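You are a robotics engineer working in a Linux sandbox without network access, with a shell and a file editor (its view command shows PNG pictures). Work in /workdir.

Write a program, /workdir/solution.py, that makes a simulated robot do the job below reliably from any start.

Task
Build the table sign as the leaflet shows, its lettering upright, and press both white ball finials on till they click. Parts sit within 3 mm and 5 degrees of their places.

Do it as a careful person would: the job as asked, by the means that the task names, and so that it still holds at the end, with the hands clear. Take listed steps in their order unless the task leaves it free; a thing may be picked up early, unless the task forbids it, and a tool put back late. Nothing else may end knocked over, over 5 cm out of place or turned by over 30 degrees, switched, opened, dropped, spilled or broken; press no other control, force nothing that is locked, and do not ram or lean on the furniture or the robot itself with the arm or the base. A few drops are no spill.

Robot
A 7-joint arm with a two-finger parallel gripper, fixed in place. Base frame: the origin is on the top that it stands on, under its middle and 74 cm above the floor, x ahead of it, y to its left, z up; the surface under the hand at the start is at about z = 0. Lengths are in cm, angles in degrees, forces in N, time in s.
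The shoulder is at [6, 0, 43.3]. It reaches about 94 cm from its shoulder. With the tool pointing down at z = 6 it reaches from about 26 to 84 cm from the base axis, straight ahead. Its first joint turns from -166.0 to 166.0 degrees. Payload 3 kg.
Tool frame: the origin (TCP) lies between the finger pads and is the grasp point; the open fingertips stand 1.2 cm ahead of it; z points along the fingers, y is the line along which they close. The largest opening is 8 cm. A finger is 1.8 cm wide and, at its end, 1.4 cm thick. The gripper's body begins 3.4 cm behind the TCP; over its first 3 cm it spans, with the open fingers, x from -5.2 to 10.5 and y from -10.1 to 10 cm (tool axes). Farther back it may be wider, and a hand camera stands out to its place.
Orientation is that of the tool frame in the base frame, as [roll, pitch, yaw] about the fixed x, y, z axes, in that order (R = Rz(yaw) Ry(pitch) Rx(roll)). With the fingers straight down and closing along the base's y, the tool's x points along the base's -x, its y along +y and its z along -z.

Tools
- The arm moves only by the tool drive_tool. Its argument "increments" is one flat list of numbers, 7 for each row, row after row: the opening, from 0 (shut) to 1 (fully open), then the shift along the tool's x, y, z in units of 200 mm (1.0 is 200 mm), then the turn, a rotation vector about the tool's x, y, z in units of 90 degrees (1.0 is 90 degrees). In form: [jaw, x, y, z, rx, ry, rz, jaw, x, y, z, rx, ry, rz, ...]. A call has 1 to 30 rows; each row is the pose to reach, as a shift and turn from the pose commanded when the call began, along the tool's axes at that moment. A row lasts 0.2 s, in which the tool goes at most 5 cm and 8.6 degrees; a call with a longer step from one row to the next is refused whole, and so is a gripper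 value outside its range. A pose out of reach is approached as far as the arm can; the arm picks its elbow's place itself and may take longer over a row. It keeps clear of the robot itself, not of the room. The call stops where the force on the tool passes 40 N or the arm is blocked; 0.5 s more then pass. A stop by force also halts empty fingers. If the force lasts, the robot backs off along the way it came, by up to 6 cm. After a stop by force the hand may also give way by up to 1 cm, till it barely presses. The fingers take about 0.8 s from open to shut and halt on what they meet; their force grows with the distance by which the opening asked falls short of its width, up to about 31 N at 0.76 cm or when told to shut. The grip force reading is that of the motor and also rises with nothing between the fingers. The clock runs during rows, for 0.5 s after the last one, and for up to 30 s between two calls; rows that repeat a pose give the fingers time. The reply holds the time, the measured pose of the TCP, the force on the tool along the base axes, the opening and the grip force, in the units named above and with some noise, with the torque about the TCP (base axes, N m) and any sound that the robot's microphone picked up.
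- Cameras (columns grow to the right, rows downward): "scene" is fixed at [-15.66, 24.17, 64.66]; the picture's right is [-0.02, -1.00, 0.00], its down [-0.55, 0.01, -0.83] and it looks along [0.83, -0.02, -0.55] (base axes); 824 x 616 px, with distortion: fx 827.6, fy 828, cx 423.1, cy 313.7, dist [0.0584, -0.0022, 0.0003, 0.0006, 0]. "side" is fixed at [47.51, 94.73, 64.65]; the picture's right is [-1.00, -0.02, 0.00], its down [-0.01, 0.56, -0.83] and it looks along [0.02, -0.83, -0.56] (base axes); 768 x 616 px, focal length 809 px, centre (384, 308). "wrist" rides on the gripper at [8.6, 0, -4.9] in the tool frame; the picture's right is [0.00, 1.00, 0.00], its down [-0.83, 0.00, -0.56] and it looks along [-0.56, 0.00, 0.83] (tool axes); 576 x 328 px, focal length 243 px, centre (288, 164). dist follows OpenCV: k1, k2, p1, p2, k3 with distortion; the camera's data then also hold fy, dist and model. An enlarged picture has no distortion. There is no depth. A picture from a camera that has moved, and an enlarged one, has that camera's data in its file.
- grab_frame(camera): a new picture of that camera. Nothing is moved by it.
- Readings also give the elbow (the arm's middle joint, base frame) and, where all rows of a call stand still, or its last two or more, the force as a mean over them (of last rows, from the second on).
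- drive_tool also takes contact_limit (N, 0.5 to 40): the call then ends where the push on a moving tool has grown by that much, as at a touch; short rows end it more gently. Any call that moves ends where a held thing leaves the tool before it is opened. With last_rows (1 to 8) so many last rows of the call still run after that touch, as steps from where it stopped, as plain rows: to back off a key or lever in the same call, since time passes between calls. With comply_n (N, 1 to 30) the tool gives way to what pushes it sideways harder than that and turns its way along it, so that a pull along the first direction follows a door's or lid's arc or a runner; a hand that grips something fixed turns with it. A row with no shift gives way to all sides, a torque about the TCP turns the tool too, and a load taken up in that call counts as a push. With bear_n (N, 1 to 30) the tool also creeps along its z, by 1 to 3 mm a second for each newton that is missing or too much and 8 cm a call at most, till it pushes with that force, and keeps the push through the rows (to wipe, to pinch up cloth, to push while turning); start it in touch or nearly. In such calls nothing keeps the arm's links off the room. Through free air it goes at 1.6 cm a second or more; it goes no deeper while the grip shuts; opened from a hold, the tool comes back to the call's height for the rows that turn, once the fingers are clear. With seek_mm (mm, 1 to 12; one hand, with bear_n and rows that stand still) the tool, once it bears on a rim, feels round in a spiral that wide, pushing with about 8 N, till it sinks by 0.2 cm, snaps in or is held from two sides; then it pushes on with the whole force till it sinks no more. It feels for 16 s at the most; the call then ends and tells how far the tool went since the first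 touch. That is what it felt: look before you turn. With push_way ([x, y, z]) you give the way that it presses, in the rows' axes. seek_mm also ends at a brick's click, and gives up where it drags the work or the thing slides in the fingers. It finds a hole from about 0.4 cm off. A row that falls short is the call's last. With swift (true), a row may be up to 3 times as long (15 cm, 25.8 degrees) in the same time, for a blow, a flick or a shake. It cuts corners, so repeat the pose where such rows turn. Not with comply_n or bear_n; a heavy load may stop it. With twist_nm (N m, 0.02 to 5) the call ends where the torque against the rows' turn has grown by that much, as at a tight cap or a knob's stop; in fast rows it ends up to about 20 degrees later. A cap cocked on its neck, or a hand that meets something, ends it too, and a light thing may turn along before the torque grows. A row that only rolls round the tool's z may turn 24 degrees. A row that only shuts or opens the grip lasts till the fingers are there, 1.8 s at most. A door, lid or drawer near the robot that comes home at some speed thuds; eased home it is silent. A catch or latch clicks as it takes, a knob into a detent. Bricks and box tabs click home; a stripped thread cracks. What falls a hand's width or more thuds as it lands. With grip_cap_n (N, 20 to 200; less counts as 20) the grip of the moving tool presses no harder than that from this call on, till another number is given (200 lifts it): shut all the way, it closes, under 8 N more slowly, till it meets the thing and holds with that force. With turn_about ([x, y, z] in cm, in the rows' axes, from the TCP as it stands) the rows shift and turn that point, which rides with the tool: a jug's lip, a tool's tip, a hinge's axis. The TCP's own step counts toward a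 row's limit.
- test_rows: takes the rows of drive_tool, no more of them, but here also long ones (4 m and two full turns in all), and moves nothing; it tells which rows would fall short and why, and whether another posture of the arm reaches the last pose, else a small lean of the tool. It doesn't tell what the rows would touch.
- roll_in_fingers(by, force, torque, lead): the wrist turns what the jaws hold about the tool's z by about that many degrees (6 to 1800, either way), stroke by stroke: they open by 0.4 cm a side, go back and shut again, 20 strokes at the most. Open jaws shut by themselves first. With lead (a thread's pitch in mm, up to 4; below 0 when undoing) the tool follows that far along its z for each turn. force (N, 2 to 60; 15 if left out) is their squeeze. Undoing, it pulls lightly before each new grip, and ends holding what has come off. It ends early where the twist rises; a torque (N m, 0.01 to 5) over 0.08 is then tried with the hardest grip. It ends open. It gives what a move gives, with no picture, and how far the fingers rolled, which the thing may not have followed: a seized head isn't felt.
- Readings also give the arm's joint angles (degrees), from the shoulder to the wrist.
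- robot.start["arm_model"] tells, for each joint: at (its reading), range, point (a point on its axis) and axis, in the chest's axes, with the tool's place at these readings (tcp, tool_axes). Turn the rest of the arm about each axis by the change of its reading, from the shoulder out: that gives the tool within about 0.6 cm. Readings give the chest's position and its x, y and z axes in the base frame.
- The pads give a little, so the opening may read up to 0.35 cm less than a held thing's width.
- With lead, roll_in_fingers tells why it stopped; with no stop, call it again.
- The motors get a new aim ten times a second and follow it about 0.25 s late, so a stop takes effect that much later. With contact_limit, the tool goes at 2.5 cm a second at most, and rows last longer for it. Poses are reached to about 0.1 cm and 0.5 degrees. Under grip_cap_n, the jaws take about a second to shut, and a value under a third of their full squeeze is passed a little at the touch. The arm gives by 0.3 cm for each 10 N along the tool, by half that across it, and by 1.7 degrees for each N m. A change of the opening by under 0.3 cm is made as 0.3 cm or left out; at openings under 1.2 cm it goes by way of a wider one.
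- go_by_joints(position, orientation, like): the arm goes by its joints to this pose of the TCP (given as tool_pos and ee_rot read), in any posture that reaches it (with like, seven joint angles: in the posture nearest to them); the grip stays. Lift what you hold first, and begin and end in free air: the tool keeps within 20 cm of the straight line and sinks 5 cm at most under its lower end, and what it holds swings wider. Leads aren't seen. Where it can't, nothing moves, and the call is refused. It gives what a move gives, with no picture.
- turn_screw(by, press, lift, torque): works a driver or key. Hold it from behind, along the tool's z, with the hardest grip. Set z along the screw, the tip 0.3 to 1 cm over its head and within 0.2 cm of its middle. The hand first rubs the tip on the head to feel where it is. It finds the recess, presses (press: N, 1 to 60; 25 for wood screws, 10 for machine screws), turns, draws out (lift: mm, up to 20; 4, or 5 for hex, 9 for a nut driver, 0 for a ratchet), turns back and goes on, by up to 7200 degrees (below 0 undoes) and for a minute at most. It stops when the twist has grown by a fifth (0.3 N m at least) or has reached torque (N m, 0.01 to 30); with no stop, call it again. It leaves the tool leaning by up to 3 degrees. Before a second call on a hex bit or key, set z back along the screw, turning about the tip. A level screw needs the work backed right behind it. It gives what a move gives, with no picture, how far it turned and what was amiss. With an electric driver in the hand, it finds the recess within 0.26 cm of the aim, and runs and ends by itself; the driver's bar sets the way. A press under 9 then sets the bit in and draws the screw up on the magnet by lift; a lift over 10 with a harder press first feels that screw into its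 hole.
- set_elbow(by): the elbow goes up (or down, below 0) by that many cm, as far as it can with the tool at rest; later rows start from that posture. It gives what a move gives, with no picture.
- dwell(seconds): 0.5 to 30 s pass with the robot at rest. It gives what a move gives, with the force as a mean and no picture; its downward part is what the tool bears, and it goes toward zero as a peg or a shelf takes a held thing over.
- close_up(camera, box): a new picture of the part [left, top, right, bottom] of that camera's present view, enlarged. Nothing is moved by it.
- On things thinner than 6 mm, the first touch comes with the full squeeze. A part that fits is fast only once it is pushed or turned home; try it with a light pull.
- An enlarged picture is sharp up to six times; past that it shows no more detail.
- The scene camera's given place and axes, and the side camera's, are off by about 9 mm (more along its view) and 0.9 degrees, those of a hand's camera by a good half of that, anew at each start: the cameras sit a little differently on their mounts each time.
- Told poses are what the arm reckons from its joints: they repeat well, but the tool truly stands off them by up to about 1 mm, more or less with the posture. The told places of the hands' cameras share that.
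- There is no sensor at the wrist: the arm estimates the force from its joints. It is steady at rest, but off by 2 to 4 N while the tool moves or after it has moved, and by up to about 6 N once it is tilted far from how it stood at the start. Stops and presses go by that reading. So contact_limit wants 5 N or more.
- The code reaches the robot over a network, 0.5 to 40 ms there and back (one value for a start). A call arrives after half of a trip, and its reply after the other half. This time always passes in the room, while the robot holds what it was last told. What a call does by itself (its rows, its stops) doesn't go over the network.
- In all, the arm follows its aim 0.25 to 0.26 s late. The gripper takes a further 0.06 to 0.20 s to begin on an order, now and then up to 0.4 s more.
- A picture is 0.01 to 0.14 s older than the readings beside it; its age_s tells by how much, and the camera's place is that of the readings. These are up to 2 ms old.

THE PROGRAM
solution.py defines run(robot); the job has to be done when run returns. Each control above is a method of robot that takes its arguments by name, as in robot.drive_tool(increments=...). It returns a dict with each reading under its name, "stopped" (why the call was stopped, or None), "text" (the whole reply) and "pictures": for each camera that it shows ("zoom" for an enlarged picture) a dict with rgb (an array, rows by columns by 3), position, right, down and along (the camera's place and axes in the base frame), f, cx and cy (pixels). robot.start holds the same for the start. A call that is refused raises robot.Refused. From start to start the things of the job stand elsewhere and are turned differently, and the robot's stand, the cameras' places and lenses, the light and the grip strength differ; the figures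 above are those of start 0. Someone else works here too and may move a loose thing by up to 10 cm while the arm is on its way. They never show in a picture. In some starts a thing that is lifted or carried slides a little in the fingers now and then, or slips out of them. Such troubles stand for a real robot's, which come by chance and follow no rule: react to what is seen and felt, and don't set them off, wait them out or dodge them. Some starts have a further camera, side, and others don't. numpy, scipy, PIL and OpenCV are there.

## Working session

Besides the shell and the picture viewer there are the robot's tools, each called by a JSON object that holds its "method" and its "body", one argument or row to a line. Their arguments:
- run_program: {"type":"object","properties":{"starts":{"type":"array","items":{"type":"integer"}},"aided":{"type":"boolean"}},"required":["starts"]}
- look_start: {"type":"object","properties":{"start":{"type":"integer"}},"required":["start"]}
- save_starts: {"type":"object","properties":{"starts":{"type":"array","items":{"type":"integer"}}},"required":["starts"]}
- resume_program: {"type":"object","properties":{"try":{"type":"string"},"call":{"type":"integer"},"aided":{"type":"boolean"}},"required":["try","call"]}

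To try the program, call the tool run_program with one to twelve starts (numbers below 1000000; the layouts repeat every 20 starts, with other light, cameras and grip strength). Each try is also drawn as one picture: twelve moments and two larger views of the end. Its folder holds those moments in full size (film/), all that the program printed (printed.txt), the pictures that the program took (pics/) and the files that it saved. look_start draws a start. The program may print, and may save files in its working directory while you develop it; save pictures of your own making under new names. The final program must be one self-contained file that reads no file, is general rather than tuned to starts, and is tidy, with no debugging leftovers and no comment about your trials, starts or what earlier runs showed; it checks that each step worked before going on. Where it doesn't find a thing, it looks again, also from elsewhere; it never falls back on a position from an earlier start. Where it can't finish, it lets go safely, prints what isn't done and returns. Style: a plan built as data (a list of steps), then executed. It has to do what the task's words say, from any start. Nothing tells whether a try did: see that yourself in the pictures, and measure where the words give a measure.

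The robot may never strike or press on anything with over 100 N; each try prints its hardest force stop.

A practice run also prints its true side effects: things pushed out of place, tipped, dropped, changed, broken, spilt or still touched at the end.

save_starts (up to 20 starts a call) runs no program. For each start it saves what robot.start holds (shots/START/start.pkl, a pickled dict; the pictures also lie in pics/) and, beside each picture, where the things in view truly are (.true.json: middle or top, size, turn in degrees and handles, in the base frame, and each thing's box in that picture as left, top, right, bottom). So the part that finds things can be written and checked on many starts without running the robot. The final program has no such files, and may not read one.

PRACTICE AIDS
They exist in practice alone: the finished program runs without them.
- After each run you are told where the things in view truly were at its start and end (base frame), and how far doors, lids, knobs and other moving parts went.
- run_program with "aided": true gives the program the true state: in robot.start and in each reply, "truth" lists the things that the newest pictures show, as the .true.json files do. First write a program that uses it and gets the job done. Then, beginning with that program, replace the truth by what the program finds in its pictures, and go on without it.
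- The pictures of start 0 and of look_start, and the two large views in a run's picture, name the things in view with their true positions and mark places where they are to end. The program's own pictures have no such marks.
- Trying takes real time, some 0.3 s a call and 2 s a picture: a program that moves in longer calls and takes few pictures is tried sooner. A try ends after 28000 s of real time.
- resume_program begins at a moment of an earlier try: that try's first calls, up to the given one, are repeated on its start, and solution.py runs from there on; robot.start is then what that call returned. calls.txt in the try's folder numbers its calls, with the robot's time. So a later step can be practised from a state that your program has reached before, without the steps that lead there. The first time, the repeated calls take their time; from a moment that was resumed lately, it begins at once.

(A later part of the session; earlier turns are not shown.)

```bash
cd /workdir && ls && wc -l src/* && cat src/j_build.py
```

```text
__pycache__
acc.py
acc2.py
bd.py
build.sh
chk.py
dbg.sh
e1.py
ev.py
fb.py
fb2.py
fb3.py
fb4.py
final.py
fm.py
fm2.py
fm3.py
lay.py
lv.py
m1.py
m2.py
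m3.py
m4.py
meas.py
mont.py
off.py
pf.py
pics
res.py
runs
s10.py
s11.py
s12.py
s13.py
s14.py
s15.py
s16.py
s17.py
s2.py
s3.py
s4.py
s5.py
s6.py
s7.py
s8.py
s9.py
sh.sh
shots
solution.py
src
st1.py
st2.py
start0
sub.py
t1.py
t10.py
t11.py
t12.py
t13.py
t14.py
t15.py
t2.py
t3.py
t4.py
t5.py
t6.py
t7.py
t8.py
t9.py
tmp
x1.py
x2.py
x3.py
x4.py
x5.py
x6.py
x7.py
x8.py
x9.py
xlib.py
y1.py
y2.py
y3.py
y4.py
y5.py
y6.py
   86 src/a_head.py
   86 src/b_shape.py
  114 src/c_kit.py
   97 src/d_arm.py
   72 src/e_hand.py
  227 src/f_vision.py
  147 src/fa_spot.py
   35 src/g_eyes.py
  140 src/h_space.py
  369 src/i_scout.py
  491 src/j_build.py
   19 src/z_debug.py
 1883 total


# ---------------------------------------------------------------- taking and putting down

Kind = namedtuple("Kind", "shape opening handle yaws host seats tip entry push")
"""How a part is handled: the fingers' opening round it; the point where they take it, and from which sides;
what takes it, and its places there; its leading point; how far above its place that meets the host; the last push."""

KINDS = {
    "post": Kind(POST, 4.2, (0, 0, 12.1), range(0, 360, 90), "foot",
                 [flat(0, 0, 0, yaw) @ flat(SOCKET_X, 0, FOOT_TOP - TENON) for yaw in (0, 180)], (0, 0, 0), TENON, 10),
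    "board": Kind(BOARD, 2.5, (0, 0, 4.3), (0, 180), "foot",
                  [flat(0, 0, FOOT_TOP + BOARD_REST, yaw) for yaw in (0, 180)], (0, 0, -2), 11.0, 6),
    "finial": Kind(BALL, 3.6, (0, 0, BALL_MIDDLE), range(0, 360, 15), "post",
                   [flat(PEG_X, 0, POST_TOP, yaw) for yaw in range(0, 360, 30)], (0, 0, 0), 1.0, 28),
}

FINGERTIPS = box((-0.9, 0.9), (-3.5, 3.5), (1.2,))


def clear_of(floor, tool):
    """The tool's pose, raised as far as the fingertips need to stay off a surface at that height."""
    return raised(tool, max(0.0, floor + 0.25 - lowest(tool, FINGERTIPS)))


def has_fallen(part):
    return lean_of(part.frame) > 15


def slant_of(tool):
    return 180 - lean_of(tool)


def grips_on(part):
    """The tool's poses that close the fingers squarely on a part, each with what it costs to hold it so.

    A finial is taken alike however it lies, and also a little askew, which helps in tight places.
    A fallen post may be taken anywhere along its shaft.
    """
    kind, frame = KINDS[part.name], part.frame
    handles, skews = [(kind.handle, 0)], [(np.eye(4), 0)]
    if part.name == "finial":
        frame = pose(part.middle() - kind.handle)
        skews += [(skew, 5) for way in (-1, 1) for skew in (pose((0.35 * way, 0, 0)), pose(turn=(5 * way, 0, 0)))]
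    if part.name == "post" and has_fallen(part):
        handles += [(kind.handle - UP * lower, lower) for lower in (2, 4, 6, 8)]
    floor = max(0.0, lowest(part.frame, part.shape.corners) - 0.1)
    for (handle, cost), (skew, more), yaw, tilt in itertools.product(handles, skews, kind.yaws, range(-180, 180, 10)):
        tool = frame @ upright_tool(handle, yaw, tilt) @ skew
        if slant_of(tool) < 52:
            tool = clear_of(floor, tool)
            off = carry(inverse(tool) @ frame, handle)
            if abs(off[0]) < 0.55 and off[2] < 0.8:
                yield tool, cost + more + slant_of(tool) ** 2 / 120


class Handler(Scout):
    """Takes loose parts, puts them down, and finds them again."""

    def ways_to_take(self, part, space):
        """The feasible grips on a part, each after its cost and the part."""
        ways = list(grips_on(part))
        if not ways:
            return []
        tools, costs = zip(*ways)
        costs += space.costs(list(map(space.descent, tools)), KINDS[part.name].opening, part)
        costs += 30 * space.hidden([raised(tool, HOVER) @ self.eyes.seat for tool in tools], part.middle(), part)
        costs += sum(30 * (np.array(tools)[:, :3, 1] @ closing) ** 4 for closing in part.bumps)
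        return [(cost, part, inverse(part.frame) @ tool) for cost, tool in zip(costs, tools) if cost < FEASIBLE]

    def places(self, name):
        """The free places for a kind of part: the host and the pose on it."""
        kind = KINDS[name]
        taken = [part.frame[:3, 3] for part in self.named(name) if part.mounted]
        hosts = [host for host in self.named(kind.host) if host in self.sign()]
        return [(host, seat) for host in hosts for seat in kind.seats
                if all(norm((host.frame @ seat)[:3, 3] - point) > 3 for point in taken)]

    def place_costs(self, name, grips):
        """For each free place and each grip, what it costs to mount the part there."""
        kind, places = KINDS[name], self.places(name)
        costs = []
        for host, group in itertools.groupby(places, key=lambda place: place[0]):
            tools = [host.frame @ seat @ grip for _, seat in group for grip in grips]
            costs.append(self.space.costs([[raised(tool, kind.entry + 3), tool] for tool in tools], kind.opening, host))
        return places, np.concatenate(costs).reshape(len(places), -1)

    def best_way(self, part):
        """The cost, the part and the grip on it that suit both the taking and the mounting best."""
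        ways = sorted(self.ways_to_take(part, self.space), key=lambda way: way[0])[:60]
        if not ways:
            return np.inf, part, None
        costs = self.place_costs(part.name, [grip for _, _, grip in ways])[1].min(0) + [way[0] for way in ways]
        return costs.min(), *ways[costs.argmin()][1:]

    def see_loose(self, part):
        """Measures a part from just above it."""
        standing_post = part.name == "post" and not has_fallen(part)
        views = self.pictures(part, POST.corners, POST_HEAD) if standing_post else self.pictures(part)
        level = on_table(0.25, 0.01 if part.name == "finial" else 1)
        spread = (0.2, 0.2, 0.05, 0.5, 0.5, 1) if has_fallen(part) else level
        seen = self.measure([part], views, spread, 0.6 if standing_post else 0.45)
        turned = seen and standing_post and self.check_groove(part, views[1:])
        part.home = part.frame
        if not seen:
            self.lose(part)
            raise Trouble(f"the {part.name} is not where it was seen")
        if turned:
            raise Trouble("the post's groove faces the other way")

    def see_held(self, part):
        """Measures how a part sits in the fingers, and looks more widely if it has slid in them."""
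        self.check_grip()
        if part.name == "post":
            spots, play = (POST.solids[0], POST.solids[1], POST_HEAD), np.array((0.4, 0.03, 0.4, 0.2, 4, 0.3))
        elif part.name == "board":
            near = np.sign(carry(inverse(part.frame), self.eyes.seat[:3, 3])[0])
            spots, play = BOARD_EDGE * (near, 1, 1), np.array((0.4, 0.03, 0.4, 0.2, 4, 0.3))
        else:
            spots, play = (), np.array((0.2, 0.03, 0.2, 0.2, 1, 0.01))

        def look(slack, spread):
            match = self.compare([part], self.pictures(part, *spots, slack=slack), spread)
            part.frame = match.change @ part.frame
            return match.quality, part.frame

        looks = [look(0.4, play)]
        if looks[0][0] < 0.72:
            look(2, play * (3, 1, 3, 1, 2, 1))
            looks.append(look(0.4, play))
        quality, part.frame = max(looks, key=lambda found: found[0])
        debug("TRUTH", truth(part.name))  # DEBUG
        if quality < 0.55:
            raise Trouble(f"the {part.name} is not seen in the fingers")

    def mind_elbow(self, goal, part):
        """Swings the elbow to its planned place, where the forearm would otherwise have too little room at the goal."""
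        hand = self.hand
        planned = self.arm.solve([hand.aim])[0][0]
        gap, planned_gap = self.space.room(self.arm.solve([goal, goal], [hand.joints, planned])[0], hand.opening, part)
        debug("elbow", gap.round(1), planned_gap.round(1))  # DEBUG
        if gap < min(2.0, planned_gap - 0.1):
            self.arrived(hand.swing(hand.aim, planned))

    def take(self, part, grip):
        hand = self.hand
        hand.set_opening(KINDS[part.name].opening)
        self.travel(raised(part.frame @ grip, HOVER))
        self.mind_elbow(part.frame @ grip, part)
        self.see_loose(part)
        goal = part.frame @ grip
        hand.go(raised(goal, HOVER - 2))
        if not hand.feel(goal):
            part.bumps.append(goal[:3, 1])
            raise Trouble(f"the fingers met something on the way to the {part.name}")
        hand.rest()
        hand.go(goal)
        hand.set_opening(0)
        error = inverse(hand.tool) @ goal
        held = pose(error[:3, 3], turn_of(error) * (0, 1, 0)) @ inverse(grip)
        part.frame, part.held = shifted(held, carry(held, part.shape.middle) * (0, -1, 0)), True
        self.check_grip()
        if not hand.go(raised(hand.aim, 5), 1.0):
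            self.check_grip()
            raise Trouble(f"the {part.name} does not come up")
        hand.rest()
        self.see_held(part)
        if norm((part.frame @ grip)[:3, 3]) > 1.3:
            raise Trouble(f"the {part.name} has slid far in the fingers")

    def let_go(self, opening):
        self.hand.set_opening(opening)
        self.hand.go(raised(self.hand.aim, HOVER), 1.5)
        self.hand.rest()

    def put_down(self, part, place):
        """Lowers the held part till it bears at a place, and lets go. How it then rests is yet to be seen."""
        tool = clear_of(0.2, place @ inverse(part.frame))
        self.travel(raised(tool, HOVER))
        self.hand.feel(raised(tool, -0.25), 0.3)
        part.home = place
        self.lose(part)
        self.let_go(KINDS[part.name].opening)

    def foreseen(self):
        """The space as it will be when the posts and the board stand in the foot."""
        space, foot = copy.copy(self.space), self.named("foot")[0].frame
        space.parts = [part for part in space.parts if part.name not in ("post", "board")]
        space.parts += [Part(name, KINDS[name].shape, foot @ seat)
                        for name in ("post", "board") for seat in KINDS[name].seats]
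        return space

    def free_spot(self, part):
        """A point on the bare table, well within reach and away from everything but the part."""
        ways = list(itertools.product(range(32, 66, 3), self.bearing + np.arange(-60, 61, 4)))
        points = np.array([self.arm.base + flat(0, 0, 0, bearing)[:3, 0] * radius for radius, bearing in ways])
        fence = self.space.fence()
        gaps = [other.shape.distance(carry(inverse(other.frame), points + 2 * UP))
                for other in self.space.standing() + self.foreseen().standing() if other is not part]
        gaps = np.min([*gaps, -(points[:, :2] @ fence[:, :2].T + fence[:, 2]).max(1)], axis=0)
        bare = self.bare(points[:, None] + lathe([(radius, 0) for radius in (2, 5, 8, 11)])).mean(2).max(0)
        merit = 2 * np.minimum(gaps, 16) + 60 * bare - np.abs(norm(points - self.arm.base) - 50) / 4
        merit += self.space.chance(len(points)) - norm(points - part.middle()) / 10
        debug("free spot", points[merit.argmax()].round(), gaps[merit.argmax()], bare[merit.argmax()])  # DEBUG
        return points[merit.argmax()]

    def way_aside(self, part):
        """The grip on a part, and the tool's pose at a free spot, that leave it as upright as the hand can.

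        What cannot be stood up from where it lies is laid on its side at the spot.
        """
        point, ways = self.free_spot(part), []
        slants = range(-90, 91, 10) if has_fallen(part) else range(-20, 21, 10)
        tools = [upright_tool(point, yaw, tilt) for yaw in range(0, 360, 30) for tilt in slants]

        @functools.lru_cache(None)
        def costs_at(height):
            runs = [[raised(tool, height + HOVER), raised(tool, height)] for tool in tools]
            return self.space.costs(runs, KINDS[part.name].opening, part)

        @functools.lru_cache(None)
        def cost_after(yaw):
            return min(self.best_way(Part(part.name, part.shape, flat(*point, yaw)))[0], FEASIBLE)

        for cost, _, grip in self.ways_to_take(part, self.space):
            leans = np.array([lean_of(tool @ inverse(grip)) for tool in tools])
            if part.name == "post":
                costs = np.where(np.abs(leans - 90) < 5, costs_at(1.7) + FEASIBLE, np.inf)
                for k in np.flatnonzero(leans < 5):
                    yaw = round(heading((tools[k] @ inverse(grip))[:3, 0]) / 30) * 30
                    costs[k] = costs_at(round(grip[2, 3]))[k] + cost_after(yaw)
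            else:
                costs = costs_at(1.7) + np.where(leans < 34, leans, FEASIBLE + np.abs(leans - 85))
            ways.append((cost + costs.min(), grip, tools[costs.argmin()]))
        cost, grip, tool = min(ways, key=lambda way: way[0], default=(np.inf, None, None))
        if cost > 3 * FEASIBLE:
            raise Trouble(f"the hand has no room to move the {part.name}")
        debug("set aside", round(cost), "pick slant", round(180 - lean_of(part.frame @ grip)), "handle %.1f" % grip[2, 3], "put slant", round(180 - lean_of(tool)), "lean", round(lean_of(part.frame)), "->", round(lean_of(tool @ inverse(grip))))  # DEBUG
        return grip, tool

    def set_aside(self, part):
        grip, tool = self.way_aside(part)
        self.take(part, grip)
        place = tool @ part.frame
        place = levelled(place) if lean_of(place) < 15 else place
        centring = (tool[:3, 3] - carry(place, part.shape.middle)) * (1, 1, 0)
        self.put_down(part, shifted(place, centring - UP * lowest(place, part.shape.corners)))
        self.find_missing()

    def in_place(self, part):
        """Whether a part sits at a place that is free. A finial counts from when it is on its peg."""
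        offsets = [inverse(host.frame @ seat) @ part.frame for host, seat in self.places(part.name)]
        if part.name == "finial":
            return any(norm(offset[:3, 3]) < 0.7 for offset in offsets)
        return any(norm(carry(offset, part.shape.middle) - part.shape.middle) < 0.3 and norm(turn_of(offset)) < 5
                   for offset in offsets)

    def find_missing(self):
        """Finds each part that was moved, was put down or has slipped from the fingers."""
        while self.missing:
            part = self.missing[0]
            self.hand.set_opening(MAX_OPENING if part.name == "board" else KINDS[part.name].opening)
            seats = [host.frame @ seat for host, seat in self.places(part.name)]
            distinct = {tuple(seat[:2, 3].round()): seat for seat in seats}
            likely = list(distinct.values()) + ([] if part.name == "finial" else [part.home])
            if not any(self.examine(part, guesses) for guesses in self.leads(part, likely)):
                raise Trouble(f"the {part.name} could not be found again")
            part.frame = raised(part.frame, max(0.0, -lowest(part.frame, part.shape.corners)))
            if part.name == "finial" and lean_of(part.frame) < 25:
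                part.frame = flat(*part.middle()[:2], part.frame[2, 3] if part.frame[2, 3] > 1 else 0)
            part.mounted = self.in_place(part)
            self.space.parts.append(self.missing.pop(0))

    def recover(self):
        """After a setback: puts back what the hand holds, and looks for what has gone astray."""
        self.rise(self.hand.tool[2, 3] + 3)
        self.space.widen()
        if self.load():
            self.put_down(self.load(), self.load().home)
        self.find_missing()
        self.space.widen()

    def withdraw(self):
        """Sets down whatever the hand still holds, right where it is, and takes the hand away."""
        if self.load():
            self.hand.feel(raised(self.hand.aim, 1.5 - self.hand.aim[2, 3]))
            self.let_go(KINDS[self.load().name].opening)
        self.rise(SIDE_VIEW_HEIGHT)


# ---------------------------------------------------------------- building

class Builder(Handler):
    """Mounts the parts."""

    def make_room(self):
        """Moves each finial aside that the hand could hardly get at once the sign stands."""
        for ball in self.named("finial"):
            now, later = (min((way[0] for way in self.ways_to_take(ball, space)), default=FEASIBLE)
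                          for space in (self.space, self.foreseen()))
            debug("room for ball", show(ball.frame), now, later)  # DEBUG
            if later > max(15, now + 5):
                self.set_aside(ball)

    def see_sign(self, spread):
        sign = self.sign()
        seen = self.measure(sign, self.pictures(sign[0]), spread, 0.6 if len(sign) < 4 else 0.45)
        debug("TRUTH", truth("foot"))  # DEBUG
        return seen

    def bring(self, part):
        """Carries the held part to high above a free place, and returns that."""
        for _ in range(3):
            places, costs = self.place_costs(part.name, [inverse(part.frame)])
            if costs.min() > FEASIBLE:
                raise Trouble(f"the hand has no room to mount the {part.name}")
            host, seat = places[costs.argmin()]
            place = host.frame @ seat
            self.travel(raised(place, 20 - lowest(place, part.shape.corners)) @ inverse(part.frame))
            self.see_held(part)
            if self.see_sign(on_table(0.5, 1.5)):
                return host, seat
            self.find_sign()
        raise Trouble("the foot is not where it was seen")

    def line_up(self, part, host, seat):
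        """Takes the held part to just short of its host, and measures both from there."""
        hand = self.hand
        free = hand.feel(raised(host.frame @ seat, KINDS[part.name].entry + 1.3) @ inverse(part.frame))
        if not free:
            hand.go(raised(hand.aim, 1.5))
        hand.rest()
        self.see_held(part)
        if not self.see_sign(on_table(0.2, 0.5)):
            raise Trouble("the foot is not where it was seen")
        if host.mounted and not self.measure([host], self.pictures(host, POST_HEAD, slack=0.4), on_table(0.15, 0.5)):
            raise Trouble("the peg is not seen")

    def lower(self, part, place, height, step):
        """Lowers the held part without turning it, steering its leading point to the height above its place."""
        hand, tip = self.hand, KINDS[part.name].tip
        hand.aim = hand.tool
        way = carry(raised(place, height), tip) - carry(part.at(hand.tool), tip)
        free = hand.feel(shifted(hand.aim, way), step)
        self.check_grip()
        debug("lower to", height, "free", free, "left", np.round(carry(part.at(hand.tool), tip) - carry(place, tip), 2), np.round(turn_of(inverse(place) @ part.at(hand.tool)), 1))  # DEBUG
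        return free

    def press(self, force):
        """Pushes the held part down till it clicks or bears the force, and eases off.

        The arm gives sideways under load, which would lean the posts, so each short stroke steers against that.
        """
        hand = self.hand
        start, clicks, idle = hand.tool, hand.clicks, hand.force[2]
        for _ in range(8):
            hand.go(shifted(hand.aim, (start - hand.tool)[:3, 3] * (1, 1, 0) - 0.2 * UP), 0.1)
            debug("stroke", (hand.tool - start)[:3, 3].round(2), hand.force[2], hand.clicks)  # DEBUG
            if hand.clicks > clicks or hand.force[2] - idle > force:
                break
        hand.go(raised(start, (hand.tool - start)[2, 3]), 0.15)
        debug("eased", (hand.tool - start)[:3, 3].round(2), hand.force[2], hand.clicks)  # DEBUG

    def insert(self, part, place):
        """Lowers the held part by feel and pushes it home. Tells whether it went in; if not, it is lifted off."""
        hand, kind = self.hand, KINDS[part.name]
        hand.go(raised(place, kind.entry + 1.0) @ inverse(part.frame))
        hand.rest()
        for height in (kind.entry + 0.6, kind.entry + 0.25, *np.arange(kind.entry - 0.5, 0.6, -1.5), -0.8):
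            if not self.lower(part, place, height, 0.15 if abs(height - kind.entry) < 1 else 0.3):
                break
        left = (part.at(hand.tool) - place)[2, 3]
        if left < 0.7:
            self.press(kind.push)
        else:
            hand.go(raised(hand.aim, 0.5))
        return left < 0.7

    def mount(self, part):
        kind = KINDS[part.name]
        host, seat = self.bring(part)
        for aside in ((0, 0), (0, 0), (0.1, 0), (-0.1, 0), (0, 0.1), (0, -0.1)):
            self.line_up(part, host, seat)
            if self.insert(part, host.frame @ seat @ flat(*aside)):
                break
        else:
            raise Trouble(f"the {part.name} does not go in")
        part.frame, part.held = host.frame @ seat, False
        self.let_go(kind.opening)
        seen = self.measure([part], self.pictures(part), (0.2, 0.2, 0.05, 0.01, 0.01, 0.5))
        debug("TRUTH", truth(part.name))  # DEBUG
        part.mounted = seen and self.in_place(part)
        if not part.mounted:
            self.lose(part)
            raise Trouble(f"the {part.name} is not seen in its place")

    def add(self, name, count):
        """Mounts parts of a kind till so many are on the sign. A fallen or awkward one is first stood up elsewhere."""
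        for _ in range(10):
            loose = [part for part in self.named(name) if not part.mounted]
            if len(self.named(name)) - len(loose) >= count:
                return
            ways = [(np.inf, part, None) for part in loose
                    if name != "board" and has_fallen(part) and self.ways_to_take(part, self.space)]
            cost, part, grip = min(ways or map(self.best_way, loose), key=lambda way: way[0])
            debug("best grip", name, round(cost, 1), grip is not None and show(grip))  # DEBUG
            if cost < 2 * FEASIBLE:
                self.take(part, grip)
                self.mount(part)
            elif name == "board":
                raise Trouble("the hand cannot get at the board where it lies")
            else:
                self.set_aside(part)
        raise Trouble(f"the {name} does not stay upright")

    def click_home(self, count):
        """Unless so many finials have clicked, presses on those on the pegs with the shut fingertips."""
        hand = self.hand
        for ball in [part for part in self.named("finial") if part.mounted]:
            if hand.clicks >= count:
                return
            top = carry(ball.frame, UP * BALL_TOP)
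            tools = [upright_tool(top, yaw, tilt) @ pose(-1.2 * UP)
                     for yaw in range(0, 360, 30) for tilt in (-10, 0, 10)]
            costs = self.space.costs([[raised(tool, HOVER), tool] for tool in tools], 0, ball)
            tool = tools[np.argmin(costs + [slant_of(tool) for tool in tools])]
            hand.set_opening(0)
            self.travel(raised(tool, HOVER))
            hand.feel(raised(tool, -1.5), 0.2)
            self.press(KINDS["finial"].push)
            self.let_go(KINDS["finial"].opening)
        if hand.clicks < count:
            raise Trouble("no click was heard")

    def inspect(self):
        """Looks at the whole sign from three sides."""
        sign = self.sign()
        points = np.vstack([carry(part.frame, part.shape.corners) for part in sign])
        views = self.around(points.mean(0), lambda: self.eyes.close(points, 1))
        self.register(sign, views)
        if not all(self.compare([part], views, (0.15, 0.15, 0.15, 1, 1, 1)).quality > 0.5 for part in sign):
            raise Trouble("not all parts are seen in their places")


# ---------------------------------------------------------------- the plan

Step = namedtuple("Step", "goal action arguments", defaults=[()])

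PLAN = [
    Step("find the foot, the posts and the board", Builder.survey),
    Step("find the finials", Builder.find_finials),
    Step("find the wall behind the table", Builder.find_wall),
    Step("keep the finials within reach", Builder.make_room),
    Step("stand the first post in the foot", Builder.add, ("post", 1)),
    Step("stand the second post in the foot", Builder.add, ("post", 2)),
    Step("slide the board down the grooves", Builder.add, ("board", 1)),
    Step("put the first finial on", Builder.add, ("finial", 1)),
    Step("have the first finial click home", Builder.click_home, (1,)),
    Step("put the second finial on", Builder.add, ("finial", 2)),
    Step("have the second finial click home", Builder.click_home, (2,)),
    Step("check the finished sign", Builder.inspect),
]
ATTEMPTS = 10


def carry_out(builder, step, failures):
    """Tries a step, and after a setback again. Tells whether it worked."""
    for attempt in range(ATTEMPTS):
        builder.space.setbacks = min(attempt, 5)
        try:
            if attempt:
                builder.recover()
            step.action(builder, *step.arguments)
            return True
        except failures as trouble:
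            print(f"Setback while trying to {step.goal}: {trouble}.")
            debug("TROUBLE", trouble, truth("", "scene"), truth("", "wrist"))  # DEBUG
    return False


def run(robot):
    start_debug(robot)  # DEBUG
    builder, undone = Builder(robot), list(PLAN)
    try:
        while undone and carry_out(builder, undone[0], (Trouble, robot.Refused)):
            undone.pop(0)
            debug("=====", undone[0].goal if undone else "end", truth("", "scene"))  # DEBUG
    finally:
        builder.withdraw()
        print("Not done: " + "; ".join(step.goal for step in undone) + "." if undone else "The sign is built.")
    save_log()  # DEBUG
```

```bash
cd /workdir && cat src/h_space.py && cat tmp/stand.py && cat tmp/stand2.py
```

```text
# ---------------------------------------------------------------- finding room for the arm

HOVER = 6.0


def upright_tool(position, yaw, tilt=0.0):
    """Fingers down, the camera toward yaw; a tilt swings the fingers toward the camera's side."""
    return flat(*position, yaw) @ pose(turn=(180, 0, 0)) @ pose(turn=(0, tilt, 0))


def between(stops, step):
    """Postures from the first stop through all others, at most step degrees apart."""
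    stops = np.array(stops, float)
    return np.vstack([np.linspace(a, b, int(np.abs(b - a).max() / step) + 2)[1:] for a, b in zip(stops, stops[1:])])


def balls_of(part):
    """A held part as balls in the tool frame."""
    points = part.shape.points[::max(1, len(part.shape.points) // 60)]
    return np.c_[carry(part.frame, points), np.full(len(points), 0.3)]


class Space:
    """Knows what stands where, and how much room a posture leaves."""

    MARGIN = 17.0

    def __init__(self, arm):
        self.arm = arm
        self.parts = [Part("plinth", PLINTH, np.eye(4)), Part("mast", MAST, np.eye(4))]
        self.sites, self.walls = [], []
        self.random, self.setbacks = np.random.default_rng(0), 0

    def standing(self):
        return [part for part in self.parts if not part.held]

    def fence(self):
        """The lines that the arm stays within: short of known walls, and near the robot and the places of the job."""
        ring = lathe([(self.MARGIN, 0)])[:, :2]
        sites = np.vstack([self.arm.base[:2] + 0.7 * ring, *self.sites])
        return np.vstack([ConvexHull((sites[:, None] + ring).reshape(-1, 2)).equations, *self.walls])

    def widen(self):
        """Takes in the places where parts now lie, a little more of them after each setback."""
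        middle = np.mean(self.sites, axis=0)
        points = [(part.home if part.held else part.frame)[:2, 3] for part in self.parts if part.name in KINDS]
        self.sites += [point + (6 - 2 * self.setbacks) * unit(middle - point) for point in points]

    def room(self, joints, opening, target=None, load=None):
        """The least gap in each posture. The fingers may touch the target."""
        tools, points, axes = self.arm.chain(joints)
        balls = hand_balls(opening) if load is None else np.vstack([hand_balls(opening), balls_of(load)])
        centres = np.einsum("nij,bj->nbi", tools[:, :3, :3], balls[:, :3]) + tools[:, None, :3, 3]
        forearm = [(0, 0), (0.25, 0), (0.5, 0), (0, 6), (0.2, 5)]
        links = [points[:, 4] + share * (points[:, 3] - points[:, 4]) + bow * axes[:, 5] for share, bow in forearm]
        links.append(tools[:, :3, 3] - 22 * tools[:, :3, 2])
        centres = np.concatenate([centres, np.stack(links, axis=1)], axis=1)
        radii = np.r_[balls[:, 3], np.full(len(links), 7.7)]
        bulky = np.r_[(balls[:, 2] < -4) & (balls[:, 3] > 1), np.ones(len(links), bool)]
        fence = self.fence()
        gaps = np.minimum(centres[..., 2], -(centres[..., :2] @ fence[:, :2].T + fence[:, 2]).max(-1)) - radii
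        if target is not None:
            gaps[:, ~bulky] = np.inf
        for part in self.standing():
            local = carry(inverse(part.frame), centres)
            near = (norm(local - part.shape.middle) - radii < part.shape.radius + 4) & (bulky | (part is not target))
            gaps[near] = np.minimum(gaps[near], part.shape.distance(local[near]) - (near * radii)[near])
        return gaps.min(1)

    def descent(self, tool):
        """The poses on the way down to a low pose."""
        above = raised(tool, HOVER)
        return [*self.arm.lifts(above, above[2, 3] + 14)[1::-1], above, tool]

    def chance(self, count):
        """Small random costs after setbacks, so that a way that failed is not chosen again and again."""
        return self.random.uniform(0, 3 * self.setbacks, count)

    def costs(self, tools, opening, target=None):
        """A cost for each of some short runs of tool poses. After setbacks, tighter ones count as feasible."""
        total, joints = np.zeros(len(tools)), None
        for poses in np.swapaxes(tools, 0, 1):
            joints, miss = self.arm.solve(poses, joints)
            cost = self.arm.strain(joints, miss)
            fine = cost < 1000
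            gap = self.room(joints[fine], opening, target) if fine.any() else np.zeros(0)
            cost[fine] += 8 * np.maximum(1 - gap / 3, 0) ** 2 + np.where(gap < 0.25 - 0.07 * self.setbacks, 500, 0)
            total = np.maximum(total, cost)
        return total + self.chance(len(total))

    def hidden(self, cameras, point, target=None):
        """From which of the camera poses other things hide the point."""
        others = [part for part in self.standing() if part is not target]
        return blocked(point, np.array(cameras)[:, :3, 3], others)

    def ascent(self, joints, tool, height):
        """Postures that take the tool up to the height."""
        lifts = self.arm.lifts(tool, height)
        return [joints, *(self.arm.solve(lifts, joints)[0] if lifts else ())]

    def chord(self, one, two):
        """Postures between two others that keep the tool on a straight line."""
        joints = np.linspace(one, two, 5)
        tools = self.arm.chain(joints)[0]
        tools[:, :3, 3] = np.linspace(tools[0, :3, 3], tools[-1, :3, 3], 5)
        return list(self.arm.solve(tools, joints)[0][1:-1])

    def route(self, start, tool, goal, opening, load):
        """Postures that lead from start over everything in between, and those that then lead down to the goal."""
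        end, _ = self.arm.solve([goal])
        hang = 1.5 if load is None else max(1.5, tool[2, 3] - lowest(load.at(tool), load.shape.corners))
        near = norm(goal[:2, 3] - tool[:2, 3]) < 4 and np.abs(end[0] - start).max() < 60
        best = None
        for level, straight in itertools.product(([0] if near else []) + [20, 25, 30, 36], (False, True)):
            out, back = self.ascent(start, tool, level + hang), self.ascent(end[0], goal, level + hang)
            stops = out + (self.chord(out[-1], back[-1]) if straight else [])
            gaps = self.room(np.vstack([start, between(stops + back[::-1], 2)]), opening, load=load)
            lack = min(2.5, gaps[0] - 0.3, gaps[-1] - 0.3) - gaps.min()
            if best is None or lack < best[0]:
                best = lack, gaps.min(), (stops + back[-1:], back[-1:] + back[::-1])
            if lack <= 0:
                break
        debug("route level", level, "lack %.1f gap %.1f" % best[:2], end.round().tolist())  # DEBUG
        return best[2] if best[0] <= 0 or best[1] >= 0.5 else None


def thinned(path):
    """Keeps as few poses of a dense path as the rows allow, closer together at both ends."""
    moves = [inverse(a) @ b for a, b in zip(path, path[1:])]
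    lengths = [max(norm(move[:3, 3]) / 3.6, norm(turn_of(move)) / 6.8) for move in moves]
    marks = np.r_[0, np.cumsum(lengths) + 1e-6 * np.arange(1, len(path))]
    count = int(np.ceil(marks[-1])) + 2
    speeds = np.minimum(1, 0.4 * np.minimum(np.arange(1, count + 1), np.arange(count, 0, -1)))
    poses = []
    for index in np.interp(np.cumsum(speeds) / speeds.sum() * marks[-1], marks, np.arange(len(path))):
        k = min(int(index), len(path) - 2)
        poses.append(path[k] @ pose(moves[k][:3, 3] * (index - k), turn_of(moves[k]) * (index - k)))
    return poses
exec(open('lay.py').read())
import sys,time
from multiprocessing import Pool
def debug(*a): pass
def mk(k):
    b=Fake(LAY[k]); rack=b.named('rack')[0].frame
    rack = rack @ flat(0, 0, 0, 180 * (carry(inverse(rack), b.arm.base)[0] > 0))
    def bare(points):
        q=carry(inverse(rack),points); return ((q[...,0]>-29)&(q[...,0]<44)&(q[...,1]<24)&(q[...,1]>-50))[None]
    b.bare=bare; b.space.walls=[np.r_[rack[:2,0],-rack[:2,0]@rack[:2,3]-43]]
    return b,rack
def job(k):
    b,rack=mk(k); post=b.named('post')[0]; rnd=np.random.default_rng(k); out=[]
    spot=b.free_spot(post)
    for t in range(4):
        post.frame=flat(*spot[:2],0.9+0.2*(t%2),rnd.uniform(0,360))@pose(turn=(0,90,0))@flat(0,0,-7,90*(t%2==0)+180*(t//2))
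        n=0; res=[]
        while n<4:
            try: grip,tool=b.way_aside(post)
            except Trouble: res.append('X'); break
            place=tool@inverse(grip); n+=1
            place=levelled(place) if lean_of(place)<15 else place
            post.frame=shifted(place,(tool[:3,3]-carry(place,POST.middle))*(1,1,0)-UP*lowest(place,POST.corners))
            if lean_of(place)<15:
                c=b.best_way(post)[0]; res.append('U%d'%min(c,999))
                if c<2*FEASIBLE: break
            else: res.append('L')
        out.append('-'.join(res))
    return k,spot.round()[:2],round(norm(spot)),out
if __name__=='__main__':
    with Pool(4) as p:
        for r in p.imap(job,sorted(LAY)): print(*r,flush=True)
exec(open('tmp/stand.py').read().split('def job')[0])
def job(k):
    b,rack=mk(k); post=b.named('post')[0]; self=b
    ways = list(itertools.product(range(32, 72, 4), self.bearing + np.arange(-60, 61, 6)))
    points = np.array([self.arm.base + flat(0, 0, 0, bearing)[:3, 0] * radius for radius, bearing in ways])
    fence = self.space.fence()
    gaps = [other.shape.distance(carry(inverse(other.frame), points + 2 * UP)) for other in self.space.standing() + self.foreseen().standing() if other is not post]
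    gaps = np.min([*gaps, -(points[:, :2] @ fence[:, :2].T + fence[:, 2]).max(1)], axis=0)
    bare = self.bare(points[:, None] + lathe([(radius, 0) for radius in (2, 5, 8, 11)])).mean(2).max(0)
    merit = 2 * np.minimum(gaps, 16) + 60 * bare - np.abs(norm(points - self.arm.base) - 50) / 4
    out=[]
    for _ in range(7):
        i=merit.argmax(); p=points[i]; m=merit[i]; merit[norm(points-p)<6]=-99
        tools=[upright_tool(p+UP*10.1,yaw,t) for yaw in range(0,360,30) for t in (-90,90)]
        c=b.space.costs([[raised(t,6),t] for t in tools],4.2,post).reshape(-1,2).min(0)
        out.append('%s m%d g%d %d/%d'%(carry(inverse(rack),p)[:2].round().astype(int),m,gaps[i],*np.minimum(c,999)))
    return k,' | '.join(out)
if __name__=='__main__':
    with Pool(2) as p:
        for r in p.imap(job,sorted(LAY)): print(*r,flush=True)
```

```bash
cd /workdir && cat src/a_head.py src/d_arm.py src/e_hand.py lay.py
```

```text
"""Build the table sign: two posts into the foot, the board into their grooves, a finial on each post.

Lengths are in cm, angles in degrees, forces in N. A pose is a 4 x 4 matrix in the base frame.
"""
import copy
import functools
import itertools
from collections import namedtuple

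import cv2
import numpy as np
from scipy.spatial import ConvexHull
from scipy.spatial.transform import Rotation


class Trouble(Exception):
    """A step did not work; the message says what was seen or felt."""


# ---------------------------------------------------------------- poses

UP = np.array([0.0, 0.0, 1.0])


def pose(position=(0, 0, 0), turn=(0, 0, 0)):
    """A pose from a position and a rotation vector."""
    result = np.eye(4)
    result[:3, :3] = cv2.Rodrigues(np.radians(np.asarray(turn, float)))[0]
    result[:3, 3] = position
    return result


def flat(x, y, z=0.0, yaw=0.0):
    return pose((x, y, z), (0, 0, yaw))


def inverse(frame):
    result = np.eye(4)
    result[:3, :3] = frame[:3, :3].T
    result[:3, 3] = -frame[:3, :3].T @ frame[:3, 3]
    return result


def carry(frame, points):
    return np.asarray(points, float) @ frame[:3, :3].T + frame[:3, 3]


def lowest(frame, points):
    return carry(frame, points)[:, 2].min()


def shifted(frame, by):
    return pose(by) @ frame


def raised(frame, by):
    return shifted(frame, UP * by)


def turn_of(frame):
    return Rotation.from_matrix(frame[:3, :3]).as_rotvec(degrees=True)


def heading(vector):
    return np.degrees(np.arctan2(vector[1], vector[0]))


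def lean_of(frame):
    return np.degrees(np.arccos(np.clip(frame[2, 2], -1, 1)))


def levelled(frame):
    return flat(*frame[:3, 3], heading(frame[:3, 0]))


def wrap(angle):
    return (angle + 180) % 360 - 180


def norm(vector, axis=-1):
    return np.linalg.norm(vector, axis=axis)


def unit(vector):
    vector = np.asarray(vector, float)
    return vector / np.maximum(norm(vector)[..., None], 1e-9)


# ---------------------------------------------------------------- the arm's geometry

ELBOW_SWAY = 0.15
"""How readily the elbow swings aside, against the other joints."""


class Arm:
    """Kinematics of the arm, for many postures at once. Postures are planned with the elbow on top."""

    def __init__(self, start):
        model = start["arm_model"]
        chest = np.eye(4)
        chest[:3, :3], chest[:3, 3] = np.array(start["chest axes"]).T, start["chest position"]
        self.at = np.array(model["at"], float)
        self.low, self.high = np.array(model["range"], float).T
        self.points = carry(chest, model["point"])
        self.axes = unit(np.array(model["axis"]) @ chest[:3, :3].T)
        self.tool = np.eye(4)
        self.tool[:3, :3] = Rotation.from_matrix(chest[:3, :3] @ np.array(model["tool_axes"]).T).as_matrix()
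        self.tool[:3, 3] = carry(chest, model["tcp"])
        self.base = self.points[0] * (1, 1, 0)

    def chain(self, joints):
        """The tool's pose and each joint's point and axis."""
        frame = np.tile(np.eye(4), (len(joints), 1, 1))
        points, axes = np.zeros((2, len(joints), 7, 3))
        for k, angles in enumerate((joints - self.at).T):
            points[:, k] = frame[:, :3, :3] @ self.points[k] + frame[:, :3, 3]
            axes[:, k] = frame[:, :3, :3] @ self.axes[k]
            step = np.tile(np.eye(4), (len(joints), 1, 1))
            step[:, :3, :3] = Rotation.from_rotvec(angles[:, None] * self.axes[k], degrees=True).as_matrix()
            step[:, :3, 3] = self.points[k] - step[:, :3, :3] @ self.points[k]
            frame = frame @ step
        return frame @ self.tool, points, axes

    def solve(self, goals, seed=None):
        """Joint angles for each goal, and by how much they miss it."""
        goals = np.asarray(goals)
        low, high = self.low + 3, self.high - 3
        low[3], low[5], low[6], high[6] = 38, 8, -720, 720
        if seed is None:
            bearing = heading((goals[:, :3, 3] - self.base).T)
            joints = np.tile([0.0, 15, 0, 120, 0, 50, 0], (len(goals), 1))
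            joints[:, 0] = bearing
            joints[:, 6] = wrap(bearing - heading(-goals[:, :3, 0].T))
        else:
            joints = np.broadcast_to(seed, (len(goals), 7)).astype(float)
        for _ in range(20):
            tools, points, axes = self.chain(joints)
            turn = Rotation.from_matrix(goals[:, :3, :3] @ tools[:, :3, :3].transpose(0, 2, 1)).as_rotvec()
            error = np.c_[goals[:, :3, 3] - tools[:, :3, 3], 40 * turn]
            rates = np.concatenate([np.cross(axes, tools[:, None, :3, 3] - points), 40 * axes], axis=2)
            rates[:, 2] *= ELBOW_SWAY
            for _ in range(2):
                square = rates @ rates.transpose(0, 2, 1) + 4 * np.eye(7)
                step = np.degrees(np.linalg.solve(square, rates @ error[..., None])[..., 0])
                rates[((joints <= low) & (step < 0)) | ((joints >= high) & (step > 0))] = 0
            step[:, 2] *= ELBOW_SWAY
            joints = np.clip(joints + np.clip(step, -20, 20), low, high)
        if seed is None:
            middle = (self.low[6] + self.high[6]) / 2
            joints[:, 6] = middle + wrap(joints[:, 6] - middle)
        return joints, norm(error)

    def lifts(self, tool, height):
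        """Poses that take the tool straight up to a height, swerving where the wrist would crowd the shoulder."""
        def crowding(frame):
            wrist = carry(frame, -21 * UP) - self.points[1]
            return max(0.0, 8.8 + np.sqrt(max(0.0, 25 ** 2 - wrist[2] ** 2)) - norm(wrist[:2]))

        rise, outward = height - tool[2, 3], unit((tool[:3, 3] - self.base) * (1, 1, 0))
        poses = [raised(tool, rise * share) for share in (0.35, 0.7, 1) if rise > 0.5]
        return [shifted(frame, outward * max(0.0, crowding(frame) - crowding(tool))) for frame in poses]

    def strain(self, joints, miss):
        """A cost that grows near joint limits, a stretched elbow and a straight wrist."""
        spare = np.minimum(joints - self.low, self.high - joints)
        spare[:, 3] = np.minimum(2.5 * (self.high[3] - joints[:, 3]), joints[:, 3] - 33)
        spare[:, 5] = np.minimum(spare[:, 5], joints[:, 5])
        cost = (np.maximum(1 - spare / 25, 0) ** 2).sum(1) * 12 + (joints[:, 4] / 60) ** 4
        return cost + np.where((miss > 0.15) | (spare.min(1) < 7), 1000 + miss, 0)


def hand_balls(opening):
    """The hand as balls in the tool frame: x, y, z and radius."""
    half = opening / 2
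    balls = [(8.8, 0, -5.7, 2.3), (5.5, 0, -7.5, 1.5), (0, 0, -15, 7.5)]
    balls += [(-3.4, y, z, 2) for y in (-1.2, 1.2) for z in (-5.6, -8)]
    balls += [(x, y, -4.9, 1.5) for x in (-1, 1) for y in np.linspace(-8.8, 8.8, 13)]
    balls += [(0, y, -7.6, 3.2) for y in np.linspace(-7.2, 7.2, 7)]
    for side in (-1, 1):
        balls += [(x, side * (half + y), z, 0.42) for x in (-0.5, 0.5) for y in (0.4, 1.05) for z in (0.8, 0)]
        balls += [(x, side * (half + y), z, 0.7) for x in (-0.35, 0.35)
                  for y, z in ((1.35, -1.2), (1.7, -2.4), (2.3, -2.8))]
    return np.array(balls)


# ---------------------------------------------------------------- moving the hand

def line(start, goal, step, turn=7.5):
    """Evenly spaced poses after start, the last of them goal."""
    move = inverse(start) @ goal
    shift, spin = move[:3, 3], turn_of(move)
    count = int(max(1, np.ceil(norm(shift) / step), np.ceil(norm(spin) / turn)))
    return [start @ pose(shift * k / count, spin * k / count) for k in range(1, count + 1)]


class Hand:
    """Drives the tool and keeps the newest readings. aim is the pose that was last commanded."""

    def __init__(self, robot):
        self.robot, self.clicks = robot, 0
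        self.read(robot.start)
        self.aim = self.tool
        self.jaw = min(self.opening / MAX_OPENING, 1.0)

    def read(self, reply):
        self.tool = pose(reply["tool_pos"])
        self.tool[:3, :3] = Rotation.from_euler("xyz", reply["ee_rot"], degrees=True).as_matrix()
        self.joints = np.array(reply["joint angles"], float)
        self.opening, self.force = reply["gripper_width"], np.array(reply["contact_force"], float)
        self.stopped = reply["stopped"]
        sounds = [line for line in reply["text"].splitlines() if line.startswith("heard")]
        self.clicks += any("snap" in line or "click" in line for line in sounds)
        debug("   t", reply["t"], "p", reply["tool_pos"], "F", reply["contact_force"], "w", self.opening, "q", self.joints.round().astype(int).tolist(), [l for l in reply["text"].split("\n") if not l.startswith(("t:", "tool_pos", "ee_rot", "contact_force", "torque", "gripper_", "joint", "elbow", "chest", "mean f"))] or "")  # DEBUG

    def drive(self, poses, **options):
        """Goes through the poses, one row each. Tells whether the hand got to the last one."""
        while poses:
            steps = [inverse(self.aim) @ p for p in poses[:30]]
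            steps = list(itertools.takewhile(lambda s: norm(turn_of(s)) < 165, steps))
            rows = [[self.jaw, *(s[:3, 3] / 20), *(turn_of(s) / 90)] for s in steps]
            self.read(self.robot.drive_tool(increments=np.ravel(rows).tolist(), **options))
            self.aim, poses = poses[len(steps) - 1], poses[len(steps):]
            lag = inverse(self.aim) @ self.tool
            if self.stopped or norm(lag[:3, 3]) > 1.5 or norm(turn_of(lag)) > 4:
                self.aim = self.tool
                return False
        return True

    def go(self, goal, step=3.0, **options):
        return self.drive(line(self.aim, goal, step), **options)

    def feel(self, goal, step=0.5):
        """Goes to the goal unless something pushes back first."""
        return self.go(goal, step, contact_limit=8)

    def set_opening(self, width):
        self.jaw = min(width / MAX_OPENING, 1.0)
        self.drive([self.aim] * 4)

    def rest(self):
        """Lets the arm come to rest in free air; later moves start from where it then stands."""
        self.read(self.robot.dwell(seconds=0.5))
        self.aim = self.tool

    def swing(self, goal, joints):
        """Goes to the goal by the joints, ending in the posture nearest to the given one."""
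        angles = Rotation.from_matrix(goal[:3, :3]).as_euler("xyz", degrees=True)
        try:
            self.read(self.robot.go_by_joints(position=goal[:3, 3].tolist(), orientation=angles.tolist(),
                                              like=joints.tolist()))
        except self.robot.Refused as why:
            debug("REFUSED", goal[:3, 3].round(), joints.round(), why)  # DEBUG
            return False
        self.aim = self.tool
        return not self.stopped
exec(open('off.py').read())
import re,ast
def parse(d):
    parts={}; L=[]; balls=[]; sites=[]
    for l in open(d+'/debug.txt'):
        if l.startswith('===== keep'): break
        m=re.match(r"fit (\[.*?\])  q ([\d.]+) .* -> (\(.*\)) n(\d+)",l)
        if not m: continue
        n=ast.literal_eval(m[1])[0]; q=float(m[2]); f=pose(*ast.literal_eval(m[3]))
        if n in('foot','rack','easel') and q>=0.7 and n not in parts: parts[n]=f
        if n=='leaflet' and q>=0.55 and all(norm((f-g)[:2,3])>20 for g in L): L.append(f)
        if n=='finial' and q>=0.7: balls.append(f)
    return parts,L,balls[:2]
class Fake(Builder):
    def __init__(self,d):
        s=pickle.load(open('shots/0/start.pkl','rb'))
        self.arm=Arm(s); self.space=Space(self.arm); self.missing=[]
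        class E: pass
        self.eyes=E(); self.eyes.seat=inverse(Hand.__new__(Hand).__class__ and (lambda h:(h.read(s),h.tool)[1])(type('H',(Hand,),dict(__init__=lambda x:setattr(x,'clicks',0)))()))@camera_pose(s['pictures']['wrist'])
        parts,L,balls=parse(d)
        for n,f in parts.items():
            self.space.parts+=[Part(a,b,f@c) for a,b,c in GROUPS[n]]; self.space.sites.append(f[:2,3])
        self.space.parts+=[Part('leaflet',LEAFLET,f) for f in L]+[Part('finial',BALL,f) for f in balls]
        self.space.sites+=[f[:2,3] for f in balls]
        self.bearing=heading(parts['foot'][:3,3]-self.arm.base)
        for a in (0,-28,28): self.vantage(self.bearing+a,38)
LAY={k%20:d for d in sorted(glob.glob('runs/018_start*')+glob.glob('runs/021_start*')+glob.glob('runs/02[89]_start*')) for k in [int(d.split('start')[1])] if '===== keep' in open(d+'/debug.txt').read()}
```

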